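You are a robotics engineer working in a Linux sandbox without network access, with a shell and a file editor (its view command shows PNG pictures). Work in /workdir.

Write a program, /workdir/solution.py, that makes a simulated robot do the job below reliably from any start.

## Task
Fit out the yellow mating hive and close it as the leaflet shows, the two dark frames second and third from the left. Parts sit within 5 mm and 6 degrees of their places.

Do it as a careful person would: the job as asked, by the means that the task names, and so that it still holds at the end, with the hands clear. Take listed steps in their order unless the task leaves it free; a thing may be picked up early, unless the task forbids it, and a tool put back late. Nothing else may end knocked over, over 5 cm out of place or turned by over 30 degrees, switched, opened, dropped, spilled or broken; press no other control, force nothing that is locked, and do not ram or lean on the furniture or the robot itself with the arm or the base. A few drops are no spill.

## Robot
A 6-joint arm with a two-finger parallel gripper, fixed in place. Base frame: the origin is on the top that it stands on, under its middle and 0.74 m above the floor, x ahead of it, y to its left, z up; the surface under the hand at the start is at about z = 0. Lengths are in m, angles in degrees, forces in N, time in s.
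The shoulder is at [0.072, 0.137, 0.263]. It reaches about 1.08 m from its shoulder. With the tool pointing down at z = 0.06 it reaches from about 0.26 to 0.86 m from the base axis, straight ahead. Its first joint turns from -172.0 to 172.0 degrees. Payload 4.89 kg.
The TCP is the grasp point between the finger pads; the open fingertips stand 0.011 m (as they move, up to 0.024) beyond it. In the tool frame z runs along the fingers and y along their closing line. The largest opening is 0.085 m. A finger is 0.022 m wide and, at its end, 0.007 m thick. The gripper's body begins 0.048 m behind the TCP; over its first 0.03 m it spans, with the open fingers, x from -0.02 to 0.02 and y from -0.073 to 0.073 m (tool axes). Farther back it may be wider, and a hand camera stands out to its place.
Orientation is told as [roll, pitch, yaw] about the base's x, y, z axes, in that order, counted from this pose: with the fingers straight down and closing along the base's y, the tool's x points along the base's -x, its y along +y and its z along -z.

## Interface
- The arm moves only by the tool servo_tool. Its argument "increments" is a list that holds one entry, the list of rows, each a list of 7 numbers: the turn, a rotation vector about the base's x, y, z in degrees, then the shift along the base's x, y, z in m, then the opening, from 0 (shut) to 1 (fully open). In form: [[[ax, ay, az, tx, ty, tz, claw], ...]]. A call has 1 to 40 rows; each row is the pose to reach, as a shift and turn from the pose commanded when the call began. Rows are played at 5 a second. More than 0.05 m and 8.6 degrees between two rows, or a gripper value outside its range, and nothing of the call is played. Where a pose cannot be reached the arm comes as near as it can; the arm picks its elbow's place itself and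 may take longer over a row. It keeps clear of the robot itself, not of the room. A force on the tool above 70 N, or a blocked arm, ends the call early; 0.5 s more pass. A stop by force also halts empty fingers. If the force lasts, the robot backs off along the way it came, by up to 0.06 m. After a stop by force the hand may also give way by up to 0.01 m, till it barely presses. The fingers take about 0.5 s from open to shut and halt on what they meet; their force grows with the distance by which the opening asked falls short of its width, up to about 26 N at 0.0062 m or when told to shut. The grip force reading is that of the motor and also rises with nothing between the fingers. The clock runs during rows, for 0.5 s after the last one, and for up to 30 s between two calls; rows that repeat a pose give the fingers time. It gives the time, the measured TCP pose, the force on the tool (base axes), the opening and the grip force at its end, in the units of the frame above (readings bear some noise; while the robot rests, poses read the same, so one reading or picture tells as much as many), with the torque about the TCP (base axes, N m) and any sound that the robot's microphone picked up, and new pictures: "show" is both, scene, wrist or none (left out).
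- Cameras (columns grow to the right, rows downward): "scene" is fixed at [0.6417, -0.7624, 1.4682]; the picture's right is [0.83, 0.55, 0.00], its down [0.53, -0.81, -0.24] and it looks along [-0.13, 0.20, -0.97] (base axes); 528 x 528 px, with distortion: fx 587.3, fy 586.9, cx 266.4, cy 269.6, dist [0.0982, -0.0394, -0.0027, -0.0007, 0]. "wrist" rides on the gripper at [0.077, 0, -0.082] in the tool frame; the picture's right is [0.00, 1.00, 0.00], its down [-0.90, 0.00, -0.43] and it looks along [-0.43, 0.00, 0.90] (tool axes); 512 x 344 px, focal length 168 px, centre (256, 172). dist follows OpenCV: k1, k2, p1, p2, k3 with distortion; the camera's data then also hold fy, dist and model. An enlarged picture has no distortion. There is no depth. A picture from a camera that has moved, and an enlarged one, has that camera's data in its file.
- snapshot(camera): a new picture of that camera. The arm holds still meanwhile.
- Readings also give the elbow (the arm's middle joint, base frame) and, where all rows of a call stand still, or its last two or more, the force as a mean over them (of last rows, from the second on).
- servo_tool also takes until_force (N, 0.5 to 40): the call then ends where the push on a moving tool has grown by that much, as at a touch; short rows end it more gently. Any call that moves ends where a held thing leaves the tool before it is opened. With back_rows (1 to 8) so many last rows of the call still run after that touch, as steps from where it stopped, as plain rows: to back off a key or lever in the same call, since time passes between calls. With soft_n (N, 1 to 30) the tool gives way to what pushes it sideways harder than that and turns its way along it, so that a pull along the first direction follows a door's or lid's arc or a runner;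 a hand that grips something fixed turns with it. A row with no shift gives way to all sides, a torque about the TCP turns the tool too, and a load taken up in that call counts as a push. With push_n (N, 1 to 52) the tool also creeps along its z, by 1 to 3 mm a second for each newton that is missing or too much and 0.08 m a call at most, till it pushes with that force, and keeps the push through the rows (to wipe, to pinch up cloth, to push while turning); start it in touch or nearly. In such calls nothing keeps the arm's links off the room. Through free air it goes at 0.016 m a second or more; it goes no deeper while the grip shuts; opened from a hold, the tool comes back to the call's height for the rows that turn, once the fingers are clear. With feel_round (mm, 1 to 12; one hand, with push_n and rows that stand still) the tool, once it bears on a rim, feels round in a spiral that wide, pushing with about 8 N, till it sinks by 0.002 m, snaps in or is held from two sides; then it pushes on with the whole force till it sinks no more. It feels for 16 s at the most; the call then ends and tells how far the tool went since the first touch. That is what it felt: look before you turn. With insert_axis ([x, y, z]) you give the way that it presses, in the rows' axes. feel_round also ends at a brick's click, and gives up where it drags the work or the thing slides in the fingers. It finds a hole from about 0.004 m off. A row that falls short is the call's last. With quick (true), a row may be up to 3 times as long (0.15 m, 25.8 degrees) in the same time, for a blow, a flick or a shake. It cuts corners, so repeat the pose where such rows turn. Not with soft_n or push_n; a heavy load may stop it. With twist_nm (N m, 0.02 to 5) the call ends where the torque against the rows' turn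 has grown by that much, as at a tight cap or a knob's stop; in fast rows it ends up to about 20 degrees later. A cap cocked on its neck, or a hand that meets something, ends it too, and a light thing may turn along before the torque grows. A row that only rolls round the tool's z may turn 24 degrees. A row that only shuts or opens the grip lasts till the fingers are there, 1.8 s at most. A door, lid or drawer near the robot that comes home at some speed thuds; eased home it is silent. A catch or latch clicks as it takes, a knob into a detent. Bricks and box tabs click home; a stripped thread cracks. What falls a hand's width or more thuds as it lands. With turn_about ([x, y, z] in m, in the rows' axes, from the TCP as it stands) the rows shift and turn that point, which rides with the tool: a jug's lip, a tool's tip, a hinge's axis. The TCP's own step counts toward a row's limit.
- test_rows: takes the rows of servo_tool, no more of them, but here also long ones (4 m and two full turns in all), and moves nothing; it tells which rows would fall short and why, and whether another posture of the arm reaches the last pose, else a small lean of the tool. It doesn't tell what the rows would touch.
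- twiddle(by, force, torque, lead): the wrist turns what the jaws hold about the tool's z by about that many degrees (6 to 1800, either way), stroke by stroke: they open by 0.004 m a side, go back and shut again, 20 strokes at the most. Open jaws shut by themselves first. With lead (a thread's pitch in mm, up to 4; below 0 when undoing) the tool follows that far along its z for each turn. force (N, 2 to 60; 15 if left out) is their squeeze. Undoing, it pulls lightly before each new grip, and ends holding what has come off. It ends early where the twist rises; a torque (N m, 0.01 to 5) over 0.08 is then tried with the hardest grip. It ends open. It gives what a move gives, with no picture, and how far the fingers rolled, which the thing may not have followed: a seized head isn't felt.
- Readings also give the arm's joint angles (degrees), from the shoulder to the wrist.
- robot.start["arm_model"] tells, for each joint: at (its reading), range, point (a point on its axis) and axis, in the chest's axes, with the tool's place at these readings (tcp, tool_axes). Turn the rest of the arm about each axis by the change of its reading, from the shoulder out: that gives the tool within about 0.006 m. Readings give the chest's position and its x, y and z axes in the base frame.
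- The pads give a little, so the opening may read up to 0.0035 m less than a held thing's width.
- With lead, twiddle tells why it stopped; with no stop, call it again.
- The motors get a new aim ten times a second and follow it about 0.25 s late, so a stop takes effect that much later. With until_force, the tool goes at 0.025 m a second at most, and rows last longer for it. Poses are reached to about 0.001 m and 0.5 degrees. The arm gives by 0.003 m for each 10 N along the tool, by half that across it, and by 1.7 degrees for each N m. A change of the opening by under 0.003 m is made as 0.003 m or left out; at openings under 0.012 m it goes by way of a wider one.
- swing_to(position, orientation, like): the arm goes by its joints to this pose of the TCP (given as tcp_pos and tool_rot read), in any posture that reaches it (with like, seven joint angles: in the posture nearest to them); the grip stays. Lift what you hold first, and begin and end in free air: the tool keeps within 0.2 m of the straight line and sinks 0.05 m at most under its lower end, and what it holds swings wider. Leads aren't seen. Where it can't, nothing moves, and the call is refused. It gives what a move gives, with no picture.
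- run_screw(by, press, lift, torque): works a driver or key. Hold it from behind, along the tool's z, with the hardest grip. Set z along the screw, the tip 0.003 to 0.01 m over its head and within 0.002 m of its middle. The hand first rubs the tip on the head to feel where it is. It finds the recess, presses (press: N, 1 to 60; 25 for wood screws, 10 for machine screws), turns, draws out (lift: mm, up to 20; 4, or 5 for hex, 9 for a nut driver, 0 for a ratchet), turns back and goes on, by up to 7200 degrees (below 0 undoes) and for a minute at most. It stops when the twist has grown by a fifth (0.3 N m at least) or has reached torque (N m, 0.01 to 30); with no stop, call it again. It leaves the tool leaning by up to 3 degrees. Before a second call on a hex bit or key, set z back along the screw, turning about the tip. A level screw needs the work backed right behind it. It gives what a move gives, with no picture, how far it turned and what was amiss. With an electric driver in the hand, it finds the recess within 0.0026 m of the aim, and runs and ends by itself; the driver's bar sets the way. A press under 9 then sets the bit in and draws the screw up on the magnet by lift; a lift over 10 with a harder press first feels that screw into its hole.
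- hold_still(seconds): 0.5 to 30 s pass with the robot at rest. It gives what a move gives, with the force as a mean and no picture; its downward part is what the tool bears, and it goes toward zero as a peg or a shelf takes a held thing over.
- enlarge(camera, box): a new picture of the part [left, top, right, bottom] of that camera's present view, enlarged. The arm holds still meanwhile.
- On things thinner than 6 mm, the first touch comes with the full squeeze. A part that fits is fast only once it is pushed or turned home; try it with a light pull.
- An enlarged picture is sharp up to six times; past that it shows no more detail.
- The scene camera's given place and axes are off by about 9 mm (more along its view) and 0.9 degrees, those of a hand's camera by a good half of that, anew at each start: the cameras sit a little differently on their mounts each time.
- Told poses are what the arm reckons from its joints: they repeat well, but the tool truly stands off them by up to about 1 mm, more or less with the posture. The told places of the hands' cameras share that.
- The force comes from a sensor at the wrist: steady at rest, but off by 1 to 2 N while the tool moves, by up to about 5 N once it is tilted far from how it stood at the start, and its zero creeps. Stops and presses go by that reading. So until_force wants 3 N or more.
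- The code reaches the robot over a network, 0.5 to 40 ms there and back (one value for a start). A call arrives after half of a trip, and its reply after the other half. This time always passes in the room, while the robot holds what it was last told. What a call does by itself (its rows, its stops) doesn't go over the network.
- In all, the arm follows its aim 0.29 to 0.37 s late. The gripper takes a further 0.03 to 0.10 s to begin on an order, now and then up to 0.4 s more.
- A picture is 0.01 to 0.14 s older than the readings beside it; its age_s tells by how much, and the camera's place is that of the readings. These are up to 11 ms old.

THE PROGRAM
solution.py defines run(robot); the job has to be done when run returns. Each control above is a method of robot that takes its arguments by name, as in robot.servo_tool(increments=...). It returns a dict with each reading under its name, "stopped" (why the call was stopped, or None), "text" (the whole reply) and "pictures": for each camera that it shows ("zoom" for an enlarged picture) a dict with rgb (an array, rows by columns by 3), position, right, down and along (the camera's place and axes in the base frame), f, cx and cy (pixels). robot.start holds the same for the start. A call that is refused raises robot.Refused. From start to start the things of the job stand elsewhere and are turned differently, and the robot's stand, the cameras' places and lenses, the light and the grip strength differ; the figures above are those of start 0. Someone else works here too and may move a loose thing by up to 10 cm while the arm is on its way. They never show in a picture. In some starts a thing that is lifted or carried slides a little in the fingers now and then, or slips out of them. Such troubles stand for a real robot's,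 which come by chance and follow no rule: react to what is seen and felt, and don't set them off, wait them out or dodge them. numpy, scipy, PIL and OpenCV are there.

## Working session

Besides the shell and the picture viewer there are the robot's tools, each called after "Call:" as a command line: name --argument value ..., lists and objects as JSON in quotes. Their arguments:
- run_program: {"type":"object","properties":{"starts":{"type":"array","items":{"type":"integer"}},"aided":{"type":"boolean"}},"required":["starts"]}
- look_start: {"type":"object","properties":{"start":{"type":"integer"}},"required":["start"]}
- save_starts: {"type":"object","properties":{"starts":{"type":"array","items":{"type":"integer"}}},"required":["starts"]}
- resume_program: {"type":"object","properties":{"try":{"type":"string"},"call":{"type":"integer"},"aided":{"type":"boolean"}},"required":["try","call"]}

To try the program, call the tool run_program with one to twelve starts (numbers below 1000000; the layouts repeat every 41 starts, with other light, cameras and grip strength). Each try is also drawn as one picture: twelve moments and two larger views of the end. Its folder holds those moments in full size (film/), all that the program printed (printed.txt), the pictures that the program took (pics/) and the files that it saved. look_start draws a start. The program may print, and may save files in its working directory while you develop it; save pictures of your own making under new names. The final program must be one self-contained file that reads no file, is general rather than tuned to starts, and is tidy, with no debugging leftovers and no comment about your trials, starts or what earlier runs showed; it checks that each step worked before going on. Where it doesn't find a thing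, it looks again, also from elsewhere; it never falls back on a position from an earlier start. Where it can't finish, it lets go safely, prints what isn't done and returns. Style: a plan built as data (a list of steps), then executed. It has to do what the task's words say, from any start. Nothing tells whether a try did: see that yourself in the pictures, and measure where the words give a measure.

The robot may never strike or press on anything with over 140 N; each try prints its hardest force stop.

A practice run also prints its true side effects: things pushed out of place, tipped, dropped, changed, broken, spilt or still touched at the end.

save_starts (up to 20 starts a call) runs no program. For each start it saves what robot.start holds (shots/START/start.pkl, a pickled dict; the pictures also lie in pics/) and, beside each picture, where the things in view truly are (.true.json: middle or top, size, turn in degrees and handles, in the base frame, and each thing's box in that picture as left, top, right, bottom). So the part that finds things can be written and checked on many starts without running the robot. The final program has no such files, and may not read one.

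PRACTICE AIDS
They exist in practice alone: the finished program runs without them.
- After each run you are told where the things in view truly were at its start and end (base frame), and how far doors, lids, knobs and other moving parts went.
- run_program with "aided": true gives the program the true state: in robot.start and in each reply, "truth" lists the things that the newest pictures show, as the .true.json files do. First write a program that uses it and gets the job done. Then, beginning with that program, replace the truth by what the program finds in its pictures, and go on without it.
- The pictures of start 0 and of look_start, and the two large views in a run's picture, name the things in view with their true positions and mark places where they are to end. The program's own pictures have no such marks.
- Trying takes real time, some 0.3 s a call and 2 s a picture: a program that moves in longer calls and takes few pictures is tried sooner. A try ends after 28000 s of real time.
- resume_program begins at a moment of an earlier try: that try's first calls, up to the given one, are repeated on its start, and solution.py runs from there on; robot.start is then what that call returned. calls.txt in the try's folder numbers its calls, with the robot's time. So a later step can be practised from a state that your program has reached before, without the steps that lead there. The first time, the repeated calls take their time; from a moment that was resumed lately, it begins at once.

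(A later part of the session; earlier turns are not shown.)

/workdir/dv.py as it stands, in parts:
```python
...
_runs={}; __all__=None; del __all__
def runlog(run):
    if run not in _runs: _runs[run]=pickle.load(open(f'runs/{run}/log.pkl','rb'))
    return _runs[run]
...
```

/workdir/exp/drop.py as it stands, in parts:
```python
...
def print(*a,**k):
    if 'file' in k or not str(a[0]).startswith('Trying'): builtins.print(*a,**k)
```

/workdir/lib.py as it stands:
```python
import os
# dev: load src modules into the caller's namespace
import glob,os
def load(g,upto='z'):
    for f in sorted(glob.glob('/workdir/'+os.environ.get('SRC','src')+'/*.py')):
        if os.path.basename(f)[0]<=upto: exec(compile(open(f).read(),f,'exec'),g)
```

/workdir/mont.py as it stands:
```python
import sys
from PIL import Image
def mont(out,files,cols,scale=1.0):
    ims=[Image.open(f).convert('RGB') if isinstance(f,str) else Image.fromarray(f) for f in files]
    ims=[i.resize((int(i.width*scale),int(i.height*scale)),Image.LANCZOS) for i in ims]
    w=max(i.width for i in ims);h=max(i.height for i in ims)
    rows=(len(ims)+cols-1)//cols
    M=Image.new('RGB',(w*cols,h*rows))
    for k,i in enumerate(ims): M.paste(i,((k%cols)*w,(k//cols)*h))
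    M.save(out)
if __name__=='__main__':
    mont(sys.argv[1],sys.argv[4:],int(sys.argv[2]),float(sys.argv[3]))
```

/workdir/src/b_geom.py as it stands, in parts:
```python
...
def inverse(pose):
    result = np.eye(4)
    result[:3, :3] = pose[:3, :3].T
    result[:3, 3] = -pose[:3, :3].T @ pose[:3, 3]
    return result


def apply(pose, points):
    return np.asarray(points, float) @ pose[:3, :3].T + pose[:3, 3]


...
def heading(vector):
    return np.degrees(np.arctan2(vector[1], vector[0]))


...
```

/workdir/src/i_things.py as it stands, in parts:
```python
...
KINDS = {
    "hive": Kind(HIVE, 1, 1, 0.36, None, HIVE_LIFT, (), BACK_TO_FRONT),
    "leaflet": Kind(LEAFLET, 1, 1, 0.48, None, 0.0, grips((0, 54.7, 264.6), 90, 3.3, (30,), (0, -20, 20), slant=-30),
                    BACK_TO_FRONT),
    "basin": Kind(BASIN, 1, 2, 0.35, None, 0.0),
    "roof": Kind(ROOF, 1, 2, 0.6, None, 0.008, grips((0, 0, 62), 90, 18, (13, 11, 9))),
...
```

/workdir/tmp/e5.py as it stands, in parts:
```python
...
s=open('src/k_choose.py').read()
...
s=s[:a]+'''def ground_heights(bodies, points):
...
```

```bash
cd /workdir && cat > t52.py <<'EOF'
from dv import *
import dv
for r in sorted(x.split('/')[1] for x in glob.glob('runs/0[23][1-9]_*/log.pkl')):
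    if r[:3] not in('021','022','023','028','031'): continue
    S=[s for s in runlog(r)[1] if s['step']==3]; dv._runs.clear()
    if not S: continue
    P={n:p for n,p,s in S[0]['things']}; T=P['parts board']
    if T is None: print(r,None); continue
    f=lambda n:(apply(inverse(T)@P[n],KINDS[n].shape.middle)[:2]*1e3).round().astype(int).tolist()
    print(r,'yaw %.0f'%heading(T[:3,0]),'crown',f('crown board'),'cage',f('queen cage'),'slide',f('entrance slide'),'feeder',f('feeder'))
EOF
python t52.py
```

```text
021_start10 yaw 45 crown [46, -88] cage [36, 146] slide [45, 12] feeder [-133, 121]
021_start11 yaw 45 crown [0, -99] cage [83, 144] slide [80, 30] feeder [-120, 45]
021_start4 yaw 45 crown [0, -98] cage [-65, -5] slide [64, 113] feeder [-110, 85]
021_start6 yaw 45 crown [-122, -94] cage [-115, 6] slide [64, 19] feeder [-110, 85]
021_start7 yaw 45 crown [0, -98] cage [-9, -7] slide [-30, 63] feeder [-130, 36]
021_start9 yaw 45 crown [0, -98] cage [-53, 117] slide [40, -13] feeder [-127, 123]
022_start12 yaw 40 crown [1, -98] cage [62, 59] slide [-9, -12] feeder [-109, 85]
022_start13 yaw 45 crown [72, -95] cage [-24, 46] slide [33, 62] feeder [-101, 31]
022_start14 yaw -135 crown [0, 98] cage [-8, -74] slide [-80, -117] feeder [110, -85]
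022_start15 yaw 45 crown [0, -98] cage [-113, 155] slide [81, 151] feeder [-115, 50]
022_start16 yaw 46 crown [0, -98] cage [36, 120] slide [-41, 8] feeder [-97, 132]
022_start19 yaw 45 crown [0, -98] cage [22, 59] slide [-10, 129] feeder [-100, 133]
023_start0 yaw 0 crown [-132, -104] cage [-30, 125] slide [82, -60] feeder [-110, 73]
023_start17 yaw 45 crown [0, -98] cage [77, 122] slide [-41, 121] feeder [-125, 100]
023_start18 yaw 45 crown [0, -98] cage [63, 58] slide [89, 123] feeder [-117, 44]
023_start20 yaw 43 crown [0, -98] cage [-36, -6] slide [45, 12] feeder [-110, 85]
023_start21 yaw 45 crown [-28, -103] cage [20, 87] slide [45, 11] feeder [-117, 141]
023_start22 yaw 42 crown [1, -98] cage [-74, 7] slide [45, 12] feeder [-110, 85]
028_start0 yaw 0 crown [-132, -104] cage [-30, 125] slide [83, -60] feeder [-110, 72]
028_start23 yaw 44 crown [0, -98] cage [-11, -10] slide [64, 7] feeder [-113, 31]
028_start24 yaw -141 crown [-32, 102] cage [-61, -151] slide [-45, -11] feeder [110, -85]
028_start25 yaw 45 crown [1, -99] cage [7, 125] slide [28, 9] feeder [-107, 57]
028_start5 yaw 48 crown [0, -98] cage [7, 140] slide [23, 35] feeder [-107, 131]
028_start8 yaw 0 crown [0, -98] cage [35, 120] slide [21, 41] feeder [-105, 51]
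031_start24 yaw -141 crown [-32, 102] cage [-60, -151] slide [-45, -13] feeder [110, -85]
031_start26 yaw -136 crown [34, 94] cage [-35, -93] slide [-45, -10] feeder [110, -85]
031_start53 yaw 40 crown [1, -98] cage [62, 59] slide [-9, -12] feeder [-109, 85]
031_start54 yaw 45 crown [72, -95] cage [-24, 46] slide [33, 62] feeder [-101, 31]
031_start55 yaw 45 crown [1, -98] cage [8, 74] slide [81, 117] feeder [-109, 85]
031_start56 yaw 45 crown [0, -98] cage [-113, 155] slide [81, 151] feeder [-115, 50]
```

```bash
cd /workdir && ls && wc -l src/*.py && cat src/a_head.py src/b_geom.py src/c_colours.py src/d_shapes.py
```

```text
build.py
dev.py
dv.py
ed.py
ev.sh
exp
lg.sh
lgn.sh
lib.py
m1.py
m10.py
m2.py
m3.py
m4.py
m5.py
m6.py
m7.py
m8.py
m9.py
mfit.py
mk.sh
mock.py
mock2.py
mock2_lib.py
mock3.py
mont.py
pics
rel.sh
resume.py
runs
shots
solution.py
src
start0
t1.py
t10.py
t11.py
t12.py
t13.py
t14.py
t15.py
t16.py
t17.py
t18.py
t19.py
t2.py
t20.py
t21.py
t22.py
t23.py
t24.py
t25.py
t26.py
t27.py
t28.py
t29.py
t3.py
t30.py
t31.py
t32.py
t33.py
t34.py
t35.py
t36.py
t37.py
t38.py
t39.py
t4.py
t40.py
t41.py
t42.py
t43.py
t44.py
t45.py
t46.py
t47.py
t48.py
t49.py
t5.py
t50.py
t51.py
t52.py
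t6.py
t7.py
t8.py
t9.py
tmp
v1.py
v2.py
v3.py
v4.py
v5.py
v6.py
v7.py
vw.py
    26 src/a_head.py
   166 src/b_geom.py
    49 src/c_colours.py
   120 src/d_shapes.py
   168 src/e_sight.py
    89 src/f_search.py
   220 src/g_arm.py
   132 src/h_bench.py
   120 src/i_things.py
   217 src/j_find.py
   220 src/k_choose.py
   244 src/l_hands.py
   103 src/m_leaflet.py
    53 src/z_main.py
  1927 total
"""Fit out the mating hive and close it, in the order of the leaflet.

Every part is found with the wrist camera, by matching a solid model to the colours and edges
in the pictures. Grasps are chosen with a model of the arm and hand, and parts are set down by
feel. PLAN, at the end of the file, lists the steps. Lengths are in m and angles in degrees,
but the solid models are written in mm.
"""
import contextlib
import copy
import itertools
from collections import namedtuple
from functools import cached_property, lru_cache

import cv2
import numpy as np
from scipy.linalg import block_diag
from scipy.ndimage import distance_transform_edt, maximum_filter, minimum_filter
from scipy.spatial import ConvexHull, Delaunay, KDTree
from scipy.spatial.transform import Rotation, Slerp

MM = 0.001
UP = np.array([0.0, 0.0, 1.0])


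class Trouble(Exception):
    """A step did not go as it should."""
# ---------------------------------------------------------------- poses and solids

def shift(x=0.0, y=0.0, z=0.0):
    pose = np.eye(4)
    pose[:3, 3] = x, y, z
    return pose


def turn(axis, degrees):
    i, j = {"x": (1, 2), "y": (2, 0), "z": (0, 1)}[axis]
    c, s = np.cos(np.radians(degrees)), np.sin(np.radians(degrees))
    pose = np.eye(4)
    pose[i, i], pose[i, j], pose[j, i], pose[j, j] = c, -s, s, c
    return pose


def twist(step):
    """The pose made of a shift (the first three numbers) and a rotation vector in radians."""
    pose = shift(*step[:3])
    pose[:3, :3] = Rotation.from_rotvec(step[3:]).as_matrix()
    return pose


def inverse(pose):
    result = np.eye(4)
    result[:3, :3] = pose[:3, :3].T
    result[:3, 3] = -pose[:3, :3].T @ pose[:3, 3]
    return result


def apply(pose, points):
    return np.asarray(points, float) @ pose[:3, :3].T + pose[:3, 3]


def unit(vectors):
    return vectors / np.maximum(np.linalg.norm(vectors, axis=-1, keepdims=True), 1e-12)


def heading(vector):
    return np.degrees(np.arctan2(vector[1], vector[0]))


def angle_between(a, b):
    return np.degrees(np.arccos(np.clip(unit(np.asarray(a, float)) @ unit(np.asarray(b, float)), -1, 1)))


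def rotation_between(a, b):
    """The rotation vector, in degrees about the base's axes, that turns pose a into pose b."""
    return Rotation.from_matrix(b[:3, :3] @ a[:3, :3].T).as_rotvec(degrees=True)


def box(colour, xs, ys, zs):
    return colour, np.array(list(itertools.product(xs, ys, zs)), float)


def prism(colour, axis, span, outline):
    """A convex outline in the two other axes, drawn out along the given one."""
    return colour, np.array([np.insert(np.array(corner, float), "xyz".index(axis), end)
                             for end in span for corner in outline])


def drum(colour, rings, x=0.0, y=0.0, sides=24):
    """A round solid through (diameter, height) rings."""
    angles = np.arange(sides) * 2 * np.pi / sides
    return colour, np.array([(x + d / 2 * np.cos(a), y + d / 2 * np.sin(a), z) for d, z in rings for a in angles])


def both(low, high):
    """A span and its mirror image."""
    return (low, high), (-high, -low)


class Shape:
    """A union of coloured convex solids."""

    def __init__(self, solids):
        planes, colours, edges, self.first = [], [], [], []
        self.parts, self.solids = solids, [corners * MM for _, corners in solids]
        for (colour, _), corners in zip(solids, self.solids):
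            faces = ConvexHull(corners).equations
            faces = faces[np.unique(np.round(faces * [1e3, 1e3, 1e3, 1e5]) + 0.0, axis=0, return_index=True)[1]]
            touches = (np.abs(corners @ faces[:, :3].T + faces[:, 3]) < 1e-6).astype(int)
            edges += [(corners[i], corners[j]) for i, j in np.argwhere(np.triu(touches @ touches.T >= 2, 1))]
            self.first.append(len(colours))
            planes.append(faces)
            colours += [list(COLOURS).index(colour)] * len(faces)
        self.planes, self.colours, self.edges = np.vstack(planes), np.array(colours), np.array(edges)
        self.owners = np.searchsorted(self.first, np.arange(len(colours)), side="right") - 1
        self.corners = np.vstack(self.solids)
        self.low, self.high = self.corners.min(0), self.corners.max(0)
        self.middle = (self.low + self.high) / 2
        self.radius = np.linalg.norm(self.corners - self.middle, axis=1).max()
        self.wire = np.unique(self.along_edges(0.005, ends=True)[0].round(5), axis=0)
        self.cores = np.array([corners.mean(0) for corners in self.solids])

    def along_edges(self, spacing, ends=False):
        """Points along all edges, with the edges' directions."""
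        start, run = self.edges[:, 0], self.edges[:, 1] - self.edges[:, 0]
        counts = np.maximum(1, np.round(np.linalg.norm(run, axis=1) / spacing)).astype(int)
        edge = np.repeat(np.arange(len(run)), counts + ends)
        rank = np.arange(len(edge)) - np.searchsorted(edge, edge)
        share = (rank + (0 if ends else 0.5)) / counts[edge]
        return start[edge] + run[edge] * share[:, None], unit(run[edge])

    def cast(self, origins, rays):
        """How far each ray goes till it meets the shape, and the face that it meets."""
        slope = rays @ self.planes[:, :3].T
        slope[np.abs(slope) < 1e-9] = 1e-9
        reach = -(origins @ self.planes[:, :3].T + self.planes[:, 3]) / slope
        entries = np.where(slope < 0, reach, -np.inf)
        enter = np.maximum.reduceat(entries, self.first, axis=1)
        leave = np.minimum.reduceat(np.where(slope > 0, reach, np.inf), self.first, axis=1)
        enter[(enter > leave) | (enter <= 0)] = np.inf
        return enter.min(1), np.where(self.owners == enter.argmin(1)[:, None], entries, -np.inf).argmax(1)

    def outline(self, origin, spacing):
        """The edges that show from `origin`: points, the way across, and the colour on each side (-1 beyond)."""
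        points, directions = self.along_edges(spacing)
        ranges = np.linalg.norm(points - origin, axis=1)
        across = unit(np.cross(points - origin, directions))
        shows, adjoins, faces = True, False, []
        for side in (-8e-5, 8e-5):
            reach, face = self.cast(origin, unit(points + side * across - origin))
            in_plane = np.abs((points * self.planes[face, :3]).sum(1) + self.planes[face, 3]) < 2e-5
            here = in_plane & (np.abs(reach - ranges) < 0.002)
            shows, adjoins = shows & (here | (reach > ranges)), adjoins | here
            faces.append(np.where(np.isfinite(reach), face, -1))
        faces = np.column_stack(faces)
        colours = np.where(faces < 0, -1, self.colours[faces])
        smooth = (colours[:, 0] == colours[:, 1]) & (self.planes[faces, :3].prod(1).sum(1) > 0.88)
        keep = shows & adjoins & ~smooth
        return points[keep], across[keep], colours[keep]

    def distance(self, points):
        """A lower bound on each point's distance from the shape, negative inside it."""
        heights = points @ self.planes[:, :3].T + self.planes[:, 3]
        return np.maximum.reduceat(heights, self.first, axis=1).min(1)


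def lowest(shape, pose):
    return apply(pose, shape.corners)[:, 2].min()


def joined(bodies):
    """One shape made of several (shape, pose) bodies."""
    return Shape([(colour, apply(pose, corners * MM) / MM) for shape, pose in bodies for colour, corners in shape.parts])


def gap(shape_a, pose_a, shape_b, pose_b, enough=0.02):
    """The clearance between two shapes, counted up to `enough`."""
    least = enough
    relative = inverse(pose_b) @ pose_a
    corners = apply(relative, shape_a.corners)
    if (corners.min(0) > shape_b.high + enough).any() or (corners.max(0) < shape_b.low - enough).any():
        return least
    for points, shape in ((apply(relative, shape_a.wire), shape_b), (apply(inverse(relative), shape_b.wire), shape_a)):
        near = ((points > shape.low - enough) & (points < shape.high + enough)).all(1)
        if near.any():
            least = min(least, shape.distance(points[near]).min())
    return least


def overlap(shape_a, pose_a, shape_b, pose_b):
    """Whether two shapes run into each other by more than errors of sight account for."""
    return (gap(shape_a, pose_a, shape_b, pose_b, MM) < -0.0045
            or shape_b.distance(apply(inverse(pose_b) @ pose_a, shape_a.cores)).min() < -0.003)


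# ---------------------------------------------------------------- colours

# Each colour: how much it scatters, and its RGB values from shade to full light.
COLOURS = {
    "table": (1.0, [(82, 70, 52), (222, 205, 181)]),
    "white": (1.0, [(71, 70, 60), (252, 250, 236), (300, 298, 282)]),
    "black": (1.2, [(0, 0, 0), (45, 48, 48)]),
    "dark": (1.0, [(26, 16, 2), (50, 35, 12), (84, 65, 37), (110, 90, 62)]),
    "brown": (1.2, [(58, 35, 3), (95, 60, 18), (145, 100, 50)]),
    "comb": (1.0, [(31, 16, 0), (73, 51, 13)]),
    "pale": (1.3, [(62, 45, 6), (108, 80, 24), (143, 112, 52), (170, 145, 97), (250, 220, 158)]),
    "cork": (1.2, [(127, 95, 43), (153, 120, 68), (180, 140, 81), (203, 157, 90)]),
    "wax": (1.6, [(71, 55, 3), (132, 105, 17), (173, 143, 50)]),
    "yellow": (1.5, [(82, 58, 1), (140, 108, 6), (190, 152, 20), (230, 192, 48)]),
    "orange": (1.8, [(48, 22, 0), (135, 86, 9), (209, 133, 19), (250, 170, 35)]),
    "red": (3.5, [(80, 14, 2), (148, 39, 21), (173, 54, 40), (186, 91, 86)]),
    "green": (1.5, [(0, 10, 0), (0, 27, 4), (28, 69, 27), (74, 132, 86)]),
    "pine": (1.3, [(12, 30, 5), (33, 64, 38), (53, 90, 66), (102, 127, 112)]),
    "blue": (1.3, [(28, 33, 30), (70, 76, 76), (146, 161, 168), (181, 197, 203)]),
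    "cloth": (3.0, [(20, 59, 83), (62, 110, 143), (96, 152, 194)]),
}
TABLE_COLOUR = np.array([183, 170, 149])
COLOUR_AXES = np.array([[0, 1, 0], [0, 1, -1], [1, -1, 0]]) / np.array([[14.0], [6.0], [4.0]])


def white_balance(rgb):
    """The gains that turn the commonest light tint in a sample of pixels into the colour of the table."""
    wanted = np.log(TABLE_COLOUR / rgb[(rgb[:, 1] > 100) & (rgb.max(1) < 254) & (rgb.min(1) > 55)])
    tints = wanted - wanted[:, [1]]
    trials = np.array([(r, 0, b) for r, b in itertools.product(np.arange(-0.12, 0.12, 0.006), repeat=2)])
    votes = [np.exp(-((tints - trial) ** 2).sum(1) / 0.02 ** 2).sum() + 1 for trial in trials]
    tint = trials[np.argmax(votes * np.exp(-(trials ** 2).sum(1) / 0.14 ** 2))]
    exposure = np.median([0, *wanted[np.linalg.norm(tints - tint, axis=1) < 0.03, 1]])
    return np.exp(tint + np.clip(exposure, -0.35, 0.3))


def make_palette(gains):
    """For 64 levels of red, green and blue: the chance that a pixel shows each of the colours."""
    levels = np.arange(64) * 4 + 1.5
    seen = np.stack(np.meshgrid(levels, levels, levels, indexing="ij"), -1).reshape(-1, 3) * gains
    like = np.zeros((len(seen), len(COLOURS)), np.float32)
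    for number, (scatter, shades) in enumerate(COLOURS.values()):
        line = np.vstack([np.linspace(a, b, 60) for a, b in zip(shades, shades[1:])]).clip(0, levels[-1] * gains)
        miss = KDTree(line @ COLOUR_AXES.T).query(seen @ COLOUR_AXES.T, distance_upper_bound=8 * scatter)[0]
        like[:, number] = (1 + miss ** 2 / (3 * scatter ** 2)) ** -2.5
    second, best = np.sort(like, axis=1)[:, -2:, None].transpose(1, 0, 2)
    return like / (like + 0.5 * np.where(like == best, second, best) + 0.02)


# ---------------------------------------------------------------- what the things look like

NOTCHES = [-97.1 + 31.06 * i for i in range(5)]
EXCLUDER_NOTCH, FEEDER_X, ENTRANCE_X = 56.1, 90.0, -35.0
FLOOR_Z, RIM_Z, SPACER_Z, LEDGE_Z = 12.0, 98.0, 104.3, 110.6
BIG_HOLE_X, SMALL_HOLE_X = 90.0, -50.6


def hive_solids():
    """The hive body: x runs to the right for someone who faces the entrance, y away from them."""
    solids = [box("pale", (-125, 125), (-62.4, 62.4), (0, FLOOR_Z)),
              box("pale", (ENTRANCE_X - 50, ENTRANCE_X + 50), (-100, -62.4), (0, FLOOR_Z))]
    stops = [-113] + [x + side for x in NOTCHES for side in (-8.8, 8.8)]
    stops += [EXCLUDER_NOTCH - 6.8, EXCLUDER_NOTCH + 6.8, 113]
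    for sign in (-1, 1):
        wall = sign * 52.1, sign * 62.4
        solids.append(box("yellow", (-115, 115), wall, (FLOOR_Z, RIM_Z)))
        solids.append(box("yellow", (sign * 115, sign * 125), (-62.4, 62.4), (FLOOR_Z, LEDGE_Z)))
        lip = [(121.1, LEDGE_Z), (125, LEDGE_Z), (125, 117.8), (123.9, 117.8), (121.1, 114)]
        solids.append(prism("yellow", "y", (-62.4, 62.4), [(sign * x, z) for x, z in lip]))
        post = [(58.5, RIM_Z), (62.4, RIM_Z), (62.4, 117.8), (61.5, 117.8), (58.5, 114)]
        solids += [prism("yellow", "x", xs, [(sign * y, z) for y, z in post]) for xs in both(110, 121.1)]
        for a, b in zip(stops[::2], stops[1::2]):
            solids.append(prism("pale", "y", wall, [(a, RIM_Z), (b, RIM_Z), (b, 101), (b - 3, SPACER_Z),
                                                    (a + 3, SPACER_Z), (a, 101)]))
        guide = [(25.8, FLOOR_Z), (32.1, FLOOR_Z), (32.1, 48.3), (28.3, 48.3), (25.8, 45.5)]
        solids.append(prism("pale", "y", (-73.5, -62.4), [(ENTRANCE_X + sign * x, z) for x, z in guide]))
        solids.append(prism("pale", "x", (ENTRANCE_X + sign * 19, ENTRANCE_X + sign * 25.8),
                            [(-73.5, FLOOR_Z), (-69.4, FLOOR_Z), (-69.4, 45.5), (-72, 48.3), (-73.5, 48.3)]))
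    colour, disc = drum("cloth", [(40, -62.9), (40, -62.4)], 60.2, 53, sides=16)
    return solids + [(colour, disc[:, [0, 2, 1]])]


def sheet_solids():
    """The leaflet's sheet, in strips; it leans back by 30 degrees."""
    face = np.linspace((-96.8, 2.8), (53.3, 265.4), 4)
    return [prism("white", "x", (-210, 210), [a, b, b + (2.9, -1.6), a + (2.9, -1.6)]) for a, b in zip(face, face[1:])]


RACK_NOTCHES = [-112.5 + 45 * i for i in range(6)]


def rack_solids():
    solids = [box("dark", (-149, 149), (-249, 71), (0, 8))]
    for ys in both(51.5, 62):
        solids.append(box("dark", (-134, 134), ys, (79, 92)))
        solids += [box("dark", (x - 13.5, x + 13.5), ys, (92, 99)) for x in range(-90, 91, 45)]
        solids += [box("dark", xs, ys, (8, 99)) for xs in both(120, 134)]
    return solids


HIVE = Shape(hive_solids())
SHEET = Shape(sheet_solids())
LEAFLET = Shape(sheet_solids() + [box("white", (-210, 210), (-95, 96), (0, 4))]
                + [prism("white", "x", xs, [(-93, 4), (96, 4), (26, 213)]) for xs in both(124, 127)])
RACK = Shape(rack_solids())
TRAY = Shape([box("dark", (-149, 149), (-159.6, 159.6), (0, 8)), drum("dark", [(26, 8), (26, 53.5)], 35.5, 119, 16),
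              drum("black", [(13, 53.5), (13, 53.6)], 35.5, 119, 16)]
             + [box("dark", (16, 75), (25 + a, 25 + b), (8, 25)) for a, b in both(3, 8.8)])
BASIN = Shape([box("white", (-140, 140), (-105, 105), (0, 5)), drum("cloth", [(150, 5), (130, 50)], sides=8)]
              + [box("white", (-145, 145), ys, (5, 98)) for ys in both(105, 111)]
              + [box("white", xs, (-105, 105), (5, 98)) for xs in both(140, 146)])
STAND = Shape([box("black", (-140, 153), (-217, 137), (65, 100)), drum("black", [(260, 0), (260, 70)], sides=12),
               drum("black", [(180, 100), (150, 330)], 60, 0, 12)])
POST = Shape([drum("black", [(52, 100), (52, 1100)], -88, -170, 12)])
FIXTURES = [(POST, np.eye(4)), (STAND, np.eye(4))]
UPPER_LIMB = Shape([drum("white", [(120, -490), (120, 65)], 0, 138, 8), box("black", (-60, 60), (0, 205), (-485, -365))])
SLIDE = Shape([box("red", (-25, 25), (-4.8, 0), (9.4, 50)), box("red", (-7.5, 7.5), (-27.7, -4.8), (34.3, 50))]
              + [prism("red", "y", (-4.8, 0), [(k * 6, 9.4), (k * 25, 9.4), (k * 25, 1.5), (k * 23.5, 0), (k * 6, 0)])
                 for k in (-1, 1)])
FEEDER = Shape([box("green", (-20.5, 20.5), (-50, 50), (0, 3)), box("green", (-17.5, 17.5), (-5, 5), (3, 96))]
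               + [box("green", xs, (-50, 50), (3, 60)) for xs in both(17.5, 20.5)]
               + [box("green", (-17.5, 17.5), ys, (3, 60)) for ys in both(47, 50)])
CANDY = Shape([box("white", (-14.2, 14.2), (-16.7, 16.7), (0, 89.7))])
EXCLUDER = Shape([box("blue", (-6, 6), (-60, 60), (82, 94)), box("blue", (-1.5, 1.5), (-50, 50), (0, 82))])
PALE_FRAME = Shape([box("pale", (-8, 8), (-60, 60), (76, 88)), box("pale", (-6, 6), (-49, 49), (0, 6)),
                    box("wax", (-3, 3), (-43, 43), (6, 76))] + [box("pale", (-6, 6), ys, (6, 76)) for ys in both(43, 49)])
DARK_FRAME = Shape([box("brown", (-8, 8), (-60, 60), (76, 88)), box("comb", (-6, 6), (-49, 49), (0, 76))])
CROWN = Shape([box("pale", (-120, 120), (-57.5, 57.5), (0, 8)), box("brown", (-20, 34), (-8, 8), (8, 22)),
               drum("dark", [(24, -0.05), (24, 8.05)], BIG_HOLE_X, sides=16),
               drum("dark", [(14, -0.05), (14, 8.05)], SMALL_HOLE_X, sides=16)])
CORK = Shape([drum("cork", [(32, 6), (32, 19.5), (29.5, 21)]), drum("cork", [(21, 0), (22, 6)])])
CAGE = Shape([drum("orange", [(22, 44), (22, 56.5), (19, 58)]), drum("orange", [(12, 0), (12, 44)], sides=16)])
ROOF = Shape([box("pine", (-134, 134), (-71.5, 71.5), (42, 47)), box("pale", (-93, 93), (-9, 9), (47, 62))]
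             + [box("pine", xs, (-71.5, 71.5), (0, 42)) for xs in both(129, 134)]
             + [box("pine", (-129, 129), ys, (0, 42)) for ys in both(66.5, 71.5)])

FULL_OPENING = 0.085


def fingertip(opening):
    """How far the fingertips stand beyond the TCP: they swing forward as they shut."""
    return np.sqrt(0.0571 ** 2 - (opening / 2 - 0.005) ** 2) - 0.0323


@lru_cache(maxsize=None)
def hand_shape(opening_mm):
    half, tip = opening_mm / 2, fingertip(opening_mm * MM) / MM
    solids = [box("black", (-30, 30), (-38, 38), (-100, -64)), drum("black", [(80, -150), (80, -100)], sides=12),
              box("black", (40, 100), (-45, 45), (-120, -80))]
    for sign in (-1, 1):
        for width, outline in (
                (11, [(half, tip), (half + 7, tip), (half + 8, tip - 37.5), (half, tip - 37.5)]),
                (11, [(half + 7, tip - 6), (half + 12.8, tip - 6), (half + 12.8, tip - 22), (half + 7, tip - 22)]),
                (11, [(half + 7, tip - 22), (half + 12.8, tip - 22), (half + 30, tip - 48), (half + 1, tip - 50)]),
                (19.5, [(half + 2, tip - 41), (half + 14, tip - 41), (20, -82), (6, -76)]),
                (14, [(half + 29, tip - 48), (half + 16, tip - 52), (30, -92), (66 + half / 6, -92), (66 + half / 6, -70)])):
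            solids.append(prism("black", "x", (-width, width), [(sign * y, z) for y, z in outline]))
    return Shape(solids)


def hand(opening):
    return hand_shape(round(opening / MM))


PAD_FACE = [(-11, -26.9), (11, -26.9), (11, 8.6), (9, 10.6), (-9, 10.6), (-11, 8.6)]
OPEN_PADS = Shape([prism(colour, "y", ys, PAD_FACE) for colour, span in (("black", (42.65, 43.9)), ("blue", (43.9, 50.1)))
                   for ys in both(*span)])
```

```bash
cd /workdir && cat src/e_sight.py src/f_search.py
```

```text
# ---------------------------------------------------------------- matching solids to pictures

class Camera:
    """What is learnt about the wrist camera: how it sits on its mount, and its colour cast."""

    AS_MOUNTED = np.diag(np.array([6 * MM] * 3 + [0.008] * 3) ** -2.0)

    def __init__(self, picture):
        self.size, self.focal = np.array(picture["rgb"].shape[1::-1]), picture["f"]
        self.correction, self.certainty, self.palette = np.zeros(6), self.AS_MOUNTED, None

    def balance(self, views):
        """Learn the colour cast from the table top in these views."""
        ground = np.array([(r * np.cos(a), r * np.sin(a), 0) for r in np.arange(0.3, 0.95, 0.015)
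                           for a in np.radians(np.arange(-80, 30, 1.5))])
        samples = [view.sample(view.project(ground)[None], 1)[0, view.frames(view.project(ground))] for view in views]
        self.palette = make_palette(white_balance(np.vstack(samples)))

    def chances(self, rgb, colours):
        """The chance that each pixel shows the colour of that number."""
        code = np.clip(rgb, 0, 255).astype(np.int32) >> 2
        return self.palette[code[..., 0] << 12 | code[..., 1] << 6 | code[..., 2], colours]


class View:
    """A picture, with the place it was taken from and the hand (and its load) in the foreground."""

    def __init__(self, picture, camera, foreground):
        self.camera, self.foreground, self.rgb = camera, foreground, picture["rgb"]
        self.focal, self.centre = picture["f"], np.array([picture["cx"], picture["cy"]]) - 0.5
        self.size = np.array(self.rgb.shape[1::-1])
        self.mount = shift(*picture["position"])
        axes = np.column_stack([picture[axis] for axis in ("right", "down", "along")])
        self.mount[:3, :3] = Rotation.from_matrix(axes).as_matrix()
        self.blurs = {}

    @property
    def pose(self):
        return self.mount @ twist(self.camera.correction)

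    def in_front_of(self, shape):
        return [body for body in self.foreground if body[0] is not shape]

    def project(self, points):
        local = apply(inverse(self.pose), points)
        return self.centre + self.focal * local[..., :2] / np.maximum(local[..., 2:], 1e-4)

    def frames(self, pixels, margin=3):
        return ((pixels > margin) & (pixels < self.size - 1 - margin)).all(-1)

    @cached_property
    def free_range(self):
        """For blocks of 8 by 8 pixels: how far the view is free of the foreground."""
        columns, rows = np.meshgrid(*(np.arange(0, size, 8) + 3.5 for size in self.size))
        rays = unit(np.column_stack([(np.column_stack([columns.ravel(), rows.ravel()]) - self.centre) / self.focal,
                                     np.ones(rows.size)]))
        eyes = [(shape, inverse(pose) @ self.pose) for shape, pose in self.foreground]
        ranges = np.min([shape.cast(eye[:3, 3], rays @ eye[:3, :3].T)[0] for shape, eye in eyes], axis=0)
        return minimum_filter(ranges.reshape(rows.shape), 3)

    def shows(self, points, pixels):
        blocks = pixels.clip(0, self.size - 1).astype(int) // 8
        ranges = np.linalg.norm(points - self.mount[:3, 3], axis=-1)
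        return self.frames(pixels) & (ranges < self.free_range[blocks[..., 1], blocks[..., 0]])

    def sample(self, pixels, blur):
        blur = round(max(blur, 0.6), 1)
        if blur not in self.blurs:
            self.blurs[blur] = cv2.GaussianBlur(self.rgb.astype(np.float32), (0, 0), blur)
        return cv2.remap(self.blurs[blur], pixels.astype(np.float32), None, cv2.INTER_CUBIC,
                         borderMode=cv2.BORDER_REPLICATE)


def unhidden(points, origin, bodies):
    """Which of the points show from `origin` past the (shape, pose) bodies."""
    free = np.ones(len(points), bool)
    ranges = np.linalg.norm(points - origin, axis=1)
    rays = unit(points - origin)
    for shape, pose in bodies:
        middle = apply(pose, shape.middle) - origin
        near = free & (np.linalg.norm(np.cross(rays, middle), axis=1) < shape.radius)
        if near.any():
            free[near] = shape.cast(apply(inverse(pose), origin), rays[near] @ pose[:3, :3])[0] > ranges[near] - MM
    return free


def visible_edges(view, shape, pose, others):
    origin = view.pose[:3, 3]
    pixel = np.linalg.norm(apply(pose, shape.middle) - origin) / view.focal
    points, across, colours = shape.outline(apply(inverse(pose), origin), max(4 * pixel, shape.radius / 40))
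    keep = view.frames(view.project(apply(pose, points)))
    keep[keep] = unhidden(apply(pose, points[keep]), origin, view.in_front_of(shape) + others)
    return points[keep], across[keep], colours[keep]


def seek_edges(view, pixels, normals, colours, width):
    """Along each normal: how far off an edge between the expected colours lies, how sure that is, and how well lit."""
    step = max(0.5, width / 4)
    offsets = step * np.arange(-14, 15)
    lines = pixels[:, None] + offsets[:, None] * normals[:, None]
    aside = 1.5 * step * normals[:, None, ::-1] * [1, -1]
    profile = sum(view.sample(lines + k * aside, 0.7 * step) for k in (-1, 0, 1)) / 3
    slope = np.linalg.norm(profile[:, 2:] - profile[:, :-2], axis=2)
    before, here, after = slope[:, 2:-4], slope[:, 3:-3], slope[:, 4:-2]
    at = offsets[4:-4] + step * np.clip(0.5 * (before - after) / np.minimum(before - 2 * here + after, -1e-6), -1, 1)
    strength = np.where((here > before) & (here >= after), here ** 2 / (here ** 2 + 7 ** 2), 0)
    reach = int(np.clip(round(2 / step), 2, 4))
    agreement = 1.0
    for side, seen in enumerate((profile[:, 4 - reach:25 - reach], profile[:, 4 + reach:25 + reach])):
        chance = view.camera.chances(seen, colours[:, [side]].clip(0) + (colours[:, [side]] < 0) * colours[:, [1 - side]])
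        agreement = agreement * np.where(colours[:, [side]] < 0, 1 - 0.75 * chance, 0.05 + 0.95 * chance)
    weights = strength * agreement * np.exp(-0.5 * (at / width) ** 2)
    light = np.clip((profile[:, 14 - reach:15 + reach].max((1, 2)) - 45) / 70, 0.08, 1)
    return (weights * at).sum(1) / (weights.sum(1) + 1e-9), weights.max(1), light


Match = namedtuple("Match", "pose quality")


def fit(shape, pose, views, leeway, reach, others=(), pivot=None, calibrate=False):
    """Move the shape till its edges lie on those in the views.

    `leeway` is how far it may be off, in three shifts (mm) and three turns along and about the axes
    of `pivot`; `reach` is how far edges are first looked for. With `calibrate`, the camera's mount
    is fitted too.
    """
    camera, others = views[0].camera, list(others)
    pivot = shift(*apply(pose, shape.middle)) if pivot is None else pivot
    axes, hinge = pivot[:3, :3], apply(inverse(pose), pivot[:3, 3])
    prior = block_diag(np.diag(np.multiply(leeway, [MM] * 3 + [np.radians(1)] * 3) ** -2.0),
                       camera.certainty * (1 if calibrate else 1e10))
    moved = np.zeros(12)
    widths = list(np.geomspace(reach, 0.4 * MM, 2 + int(2.5 * np.log(reach / (0.4 * MM))))) + [0.4 * MM]
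    for round_, width in enumerate([reach] + widths):
        if round_ % 3 == 0:
            edges = [visible_edges(view, shape, pose, others) for view in views]
        middle = apply(pose, hinge)
        normal, pull, scores = prior.copy(), -prior @ moved, [np.zeros((0, 2))]
        for view, (points, across, colours) in zip(views, edges):
            if len(points) < 4:
                continue
            points, across = apply(pose, points), across @ pose[:3, :3].T
            eye = view.pose
            pixel = np.linalg.norm(points - eye[:3, 3], axis=1).mean() / view.focal
            pixels = view.project(points)
            motion = (view.project(points + 1e-5 * across) - pixels) / 1e-5
            tangent = view.project(points + 1e-5 * np.cross(across, unit(points - eye[:3, 3]))) - pixels
            normals = unit(tangent[:, ::-1] * [1, -1])
            gain = (motion * normals).sum(1)
            normals, gain = normals * np.sign(gain)[:, None], np.abs(gain)
            offsets, sure, light = seek_edges(view, pixels, normals, colours, max(width / pixel, 1.2))
            rows = np.hstack([across @ axes, np.cross(points - middle, across) @ axes,
                              -across @ eye[:3, :3], -np.cross(points - eye[:3, 3], across) @ eye[:3, :3]])
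            noise = (0.6 * pixel) ** 2 + (0.3 * MM) ** 2 + (0.5 * width) ** 2
            weights = sure / (sure + 0.2) * min(1, 60 / len(points)) / noise
            normal += rows.T @ (rows * weights[:, None])
            pull += rows.T @ (weights * offsets / gain)
            scores.append(np.column_stack([sure * light, light])[colours[:, 0] != colours[:, 1]])
        step = np.linalg.solve(normal, pull)
        moved += step
        pose = shift(*middle) @ twist(np.concatenate([axes @ step[:3], axes @ step[3:6]])) @ shift(*-middle) @ pose
        if calibrate:
            camera.correction = camera.correction + step[6:]
            camera.certainty = np.linalg.inv(np.linalg.inv(normal)[6:, 6:])
    found, expected = np.vstack(scores).sum(0)
    return Match(pose, found / (expected + 5))


# ---------------------------------------------------------------- searching the table top

def resting(shape, attitude):
    """The pose of a shape in that attitude, with its middle over the origin and its foot at z = 0."""
    middle = apply(attitude, shape.middle)
    return shift(-middle[0], -middle[1], -lowest(shape, attitude)) @ attitude


def template(shape, pose, cell):
    """Weighted points that should show a colour, and points round the outline that should not."""
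    count = int(shape.radius / cell) + 3
    grid = np.mgrid[-count:count + 1, -count:count + 1, 2:3].reshape(3, -1).T * [cell, cell, shape.radius]
    eyes = [shift(*apply(pose, shape.middle)) @ turn("z", azimuth) @ turn("x", lean)
            for azimuth, lean in [(0, 0)] + [(azimuth, 30) for azimuth in range(0, 360, 60)]]
    surface = []
    for eye in eyes:
        local = inverse(pose) @ eye
        reach, face = shape.cast(apply(local, grid), np.tile(-local[:3, 2], (len(grid), 1)))
        hit = np.isfinite(reach)
        surface.append(np.column_stack([apply(eye, grid[hit]) - reach[hit, None] * eye[:3, 2], shape.colours[face[hit]]]))
    top, around = surface[0], apply(eyes[0], grid)[:, :2]
    apart = np.linalg.norm(around[:, None] - top[:, :2], axis=2)
    ring = (apart.min(1) > 1.2 * cell) & (apart.min(1) < 2.6 * cell)
    outside = np.column_stack([around[ring], top[apart[ring].argmin(1), 2:]])
    inside = top[apart[ring].min(0) < 3.7 * cell]
    groups = [np.random.default_rng(0).permutation(group)[:120] for group in (np.vstack(surface), inside, outside)]
    weights = [np.full(len(group), weight / len(group)) for group, weight in zip(groups, (0.5, 0.5, -0.7))]
    return np.vstack(groups)[:, :3], np.vstack(groups)[:, 3].astype(int), np.concatenate(weights)


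def colour_slice(views, xs, ys, height, colour):
    """The chance of a colour at each point of a level plane, as a mean over the views."""
    plane = np.stack(np.broadcast_arrays(xs[:, None], ys, height), axis=-1)
    total, count = 0.0, 0.8
    for view in views:
        pixels = view.project(plane).clip(-9, 9999)
        shows = view.shows(plane, pixels)
        total, count = total + shows * view.camera.chances(view.sample(pixels, 0.7), colour), count + shows
    return (total / count).astype(np.float32)


def search(shape, attitudes, views, centre, span, floors, most):
    """The likeliest poses of a shape that rests at one of the heights `floors`, within `span` of `centre`."""
    cell = np.clip(shape.radius / 13, 0.0025, 0.012)
    inner, margin = int(span / cell), int(shape.radius / cell) + 5
    xs, ys = (middle + cell * np.arange(-inner - margin, inner + margin + 1) for middle in centre[:2])
    layer = lru_cache(None)(lambda level, colour: colour_slice(views, xs, ys, floors[0] + level * 2 * cell, colour))
    stances = [resting(shape, attitude) for attitude in attitudes]
    templates = [(pose, *template(shape, pose, cell)) for pose in stances]
    found = []
    for (pose, points, colours, weights), floor in itertools.product(templates, floors):
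        layers = [weight * layer(level, colour) for level, colour, weight
                  in zip(np.round((points[:, 2] + floor - floors[0]) / (2 * cell)), colours, weights)]
        yaws = np.arange(0, 360, 8)
        scores = np.zeros((len(yaws), 2 * inner + 1, 2 * inner + 1), np.float32)
        for score, yaw in zip(scores, yaws):
            for image, (i, j) in zip(layers, np.round(apply(turn("z", yaw), points)[:, :2] / cell).astype(int) + margin):
                score += image[i:i + 2 * inner + 1, j:j + 2 * inner + 1]
        peaks = np.argwhere((scores == maximum_filter(scores, (7, 9, 9), mode=("wrap", "nearest", "nearest"))) & (scores > 0.06))
        found += [(scores[k, i, j], shift(xs[i + margin], ys[j + margin], floor) @ turn("z", yaws[k]) @ pose)
                  for k, i, j in peaks]
    poses = []
    for _, pose in sorted(found, key=lambda item: -item[0]):
        if len(poses) < most and all(misfit(shape, pose, other) > 1.7 * cell for other in poses):
            poses.append(pose)
    return poses


def misfit(shape, pose, other):
    """How far the shape in one pose sticks out of itself in the other; none for a turn that it is alike in."""
    return shape.distance(apply(inverse(other) @ pose, shape.corners)).max()


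def cover(shape, pose, views, others=()):
    """How far the surface of a shape has its own colours in the views, from 0 to 1."""
    chances = [np.zeros(3)]
    for view in views:
        eye = view.pose[:3, 3]
        aims = np.random.default_rng(0).uniform(shape.low, shape.high, (150, 3))
        rays = unit(aims - apply(inverse(pose), eye))
        reach, face = shape.cast(apply(inverse(pose), eye), rays)
        hit = np.isfinite(reach)
        points, colours = eye + reach[hit, None] * rays[hit] @ pose[:3, :3].T, shape.colours[face[hit]]
        keep = view.frames(view.project(points)) & unhidden(points, eye, view.in_front_of(shape) + list(others))
        if keep.any():
            chances.append(view.camera.chances(view.sample(view.project(points[keep])[None], 0.7)[0], colours[keep]))
    return np.concatenate(chances).mean()
```

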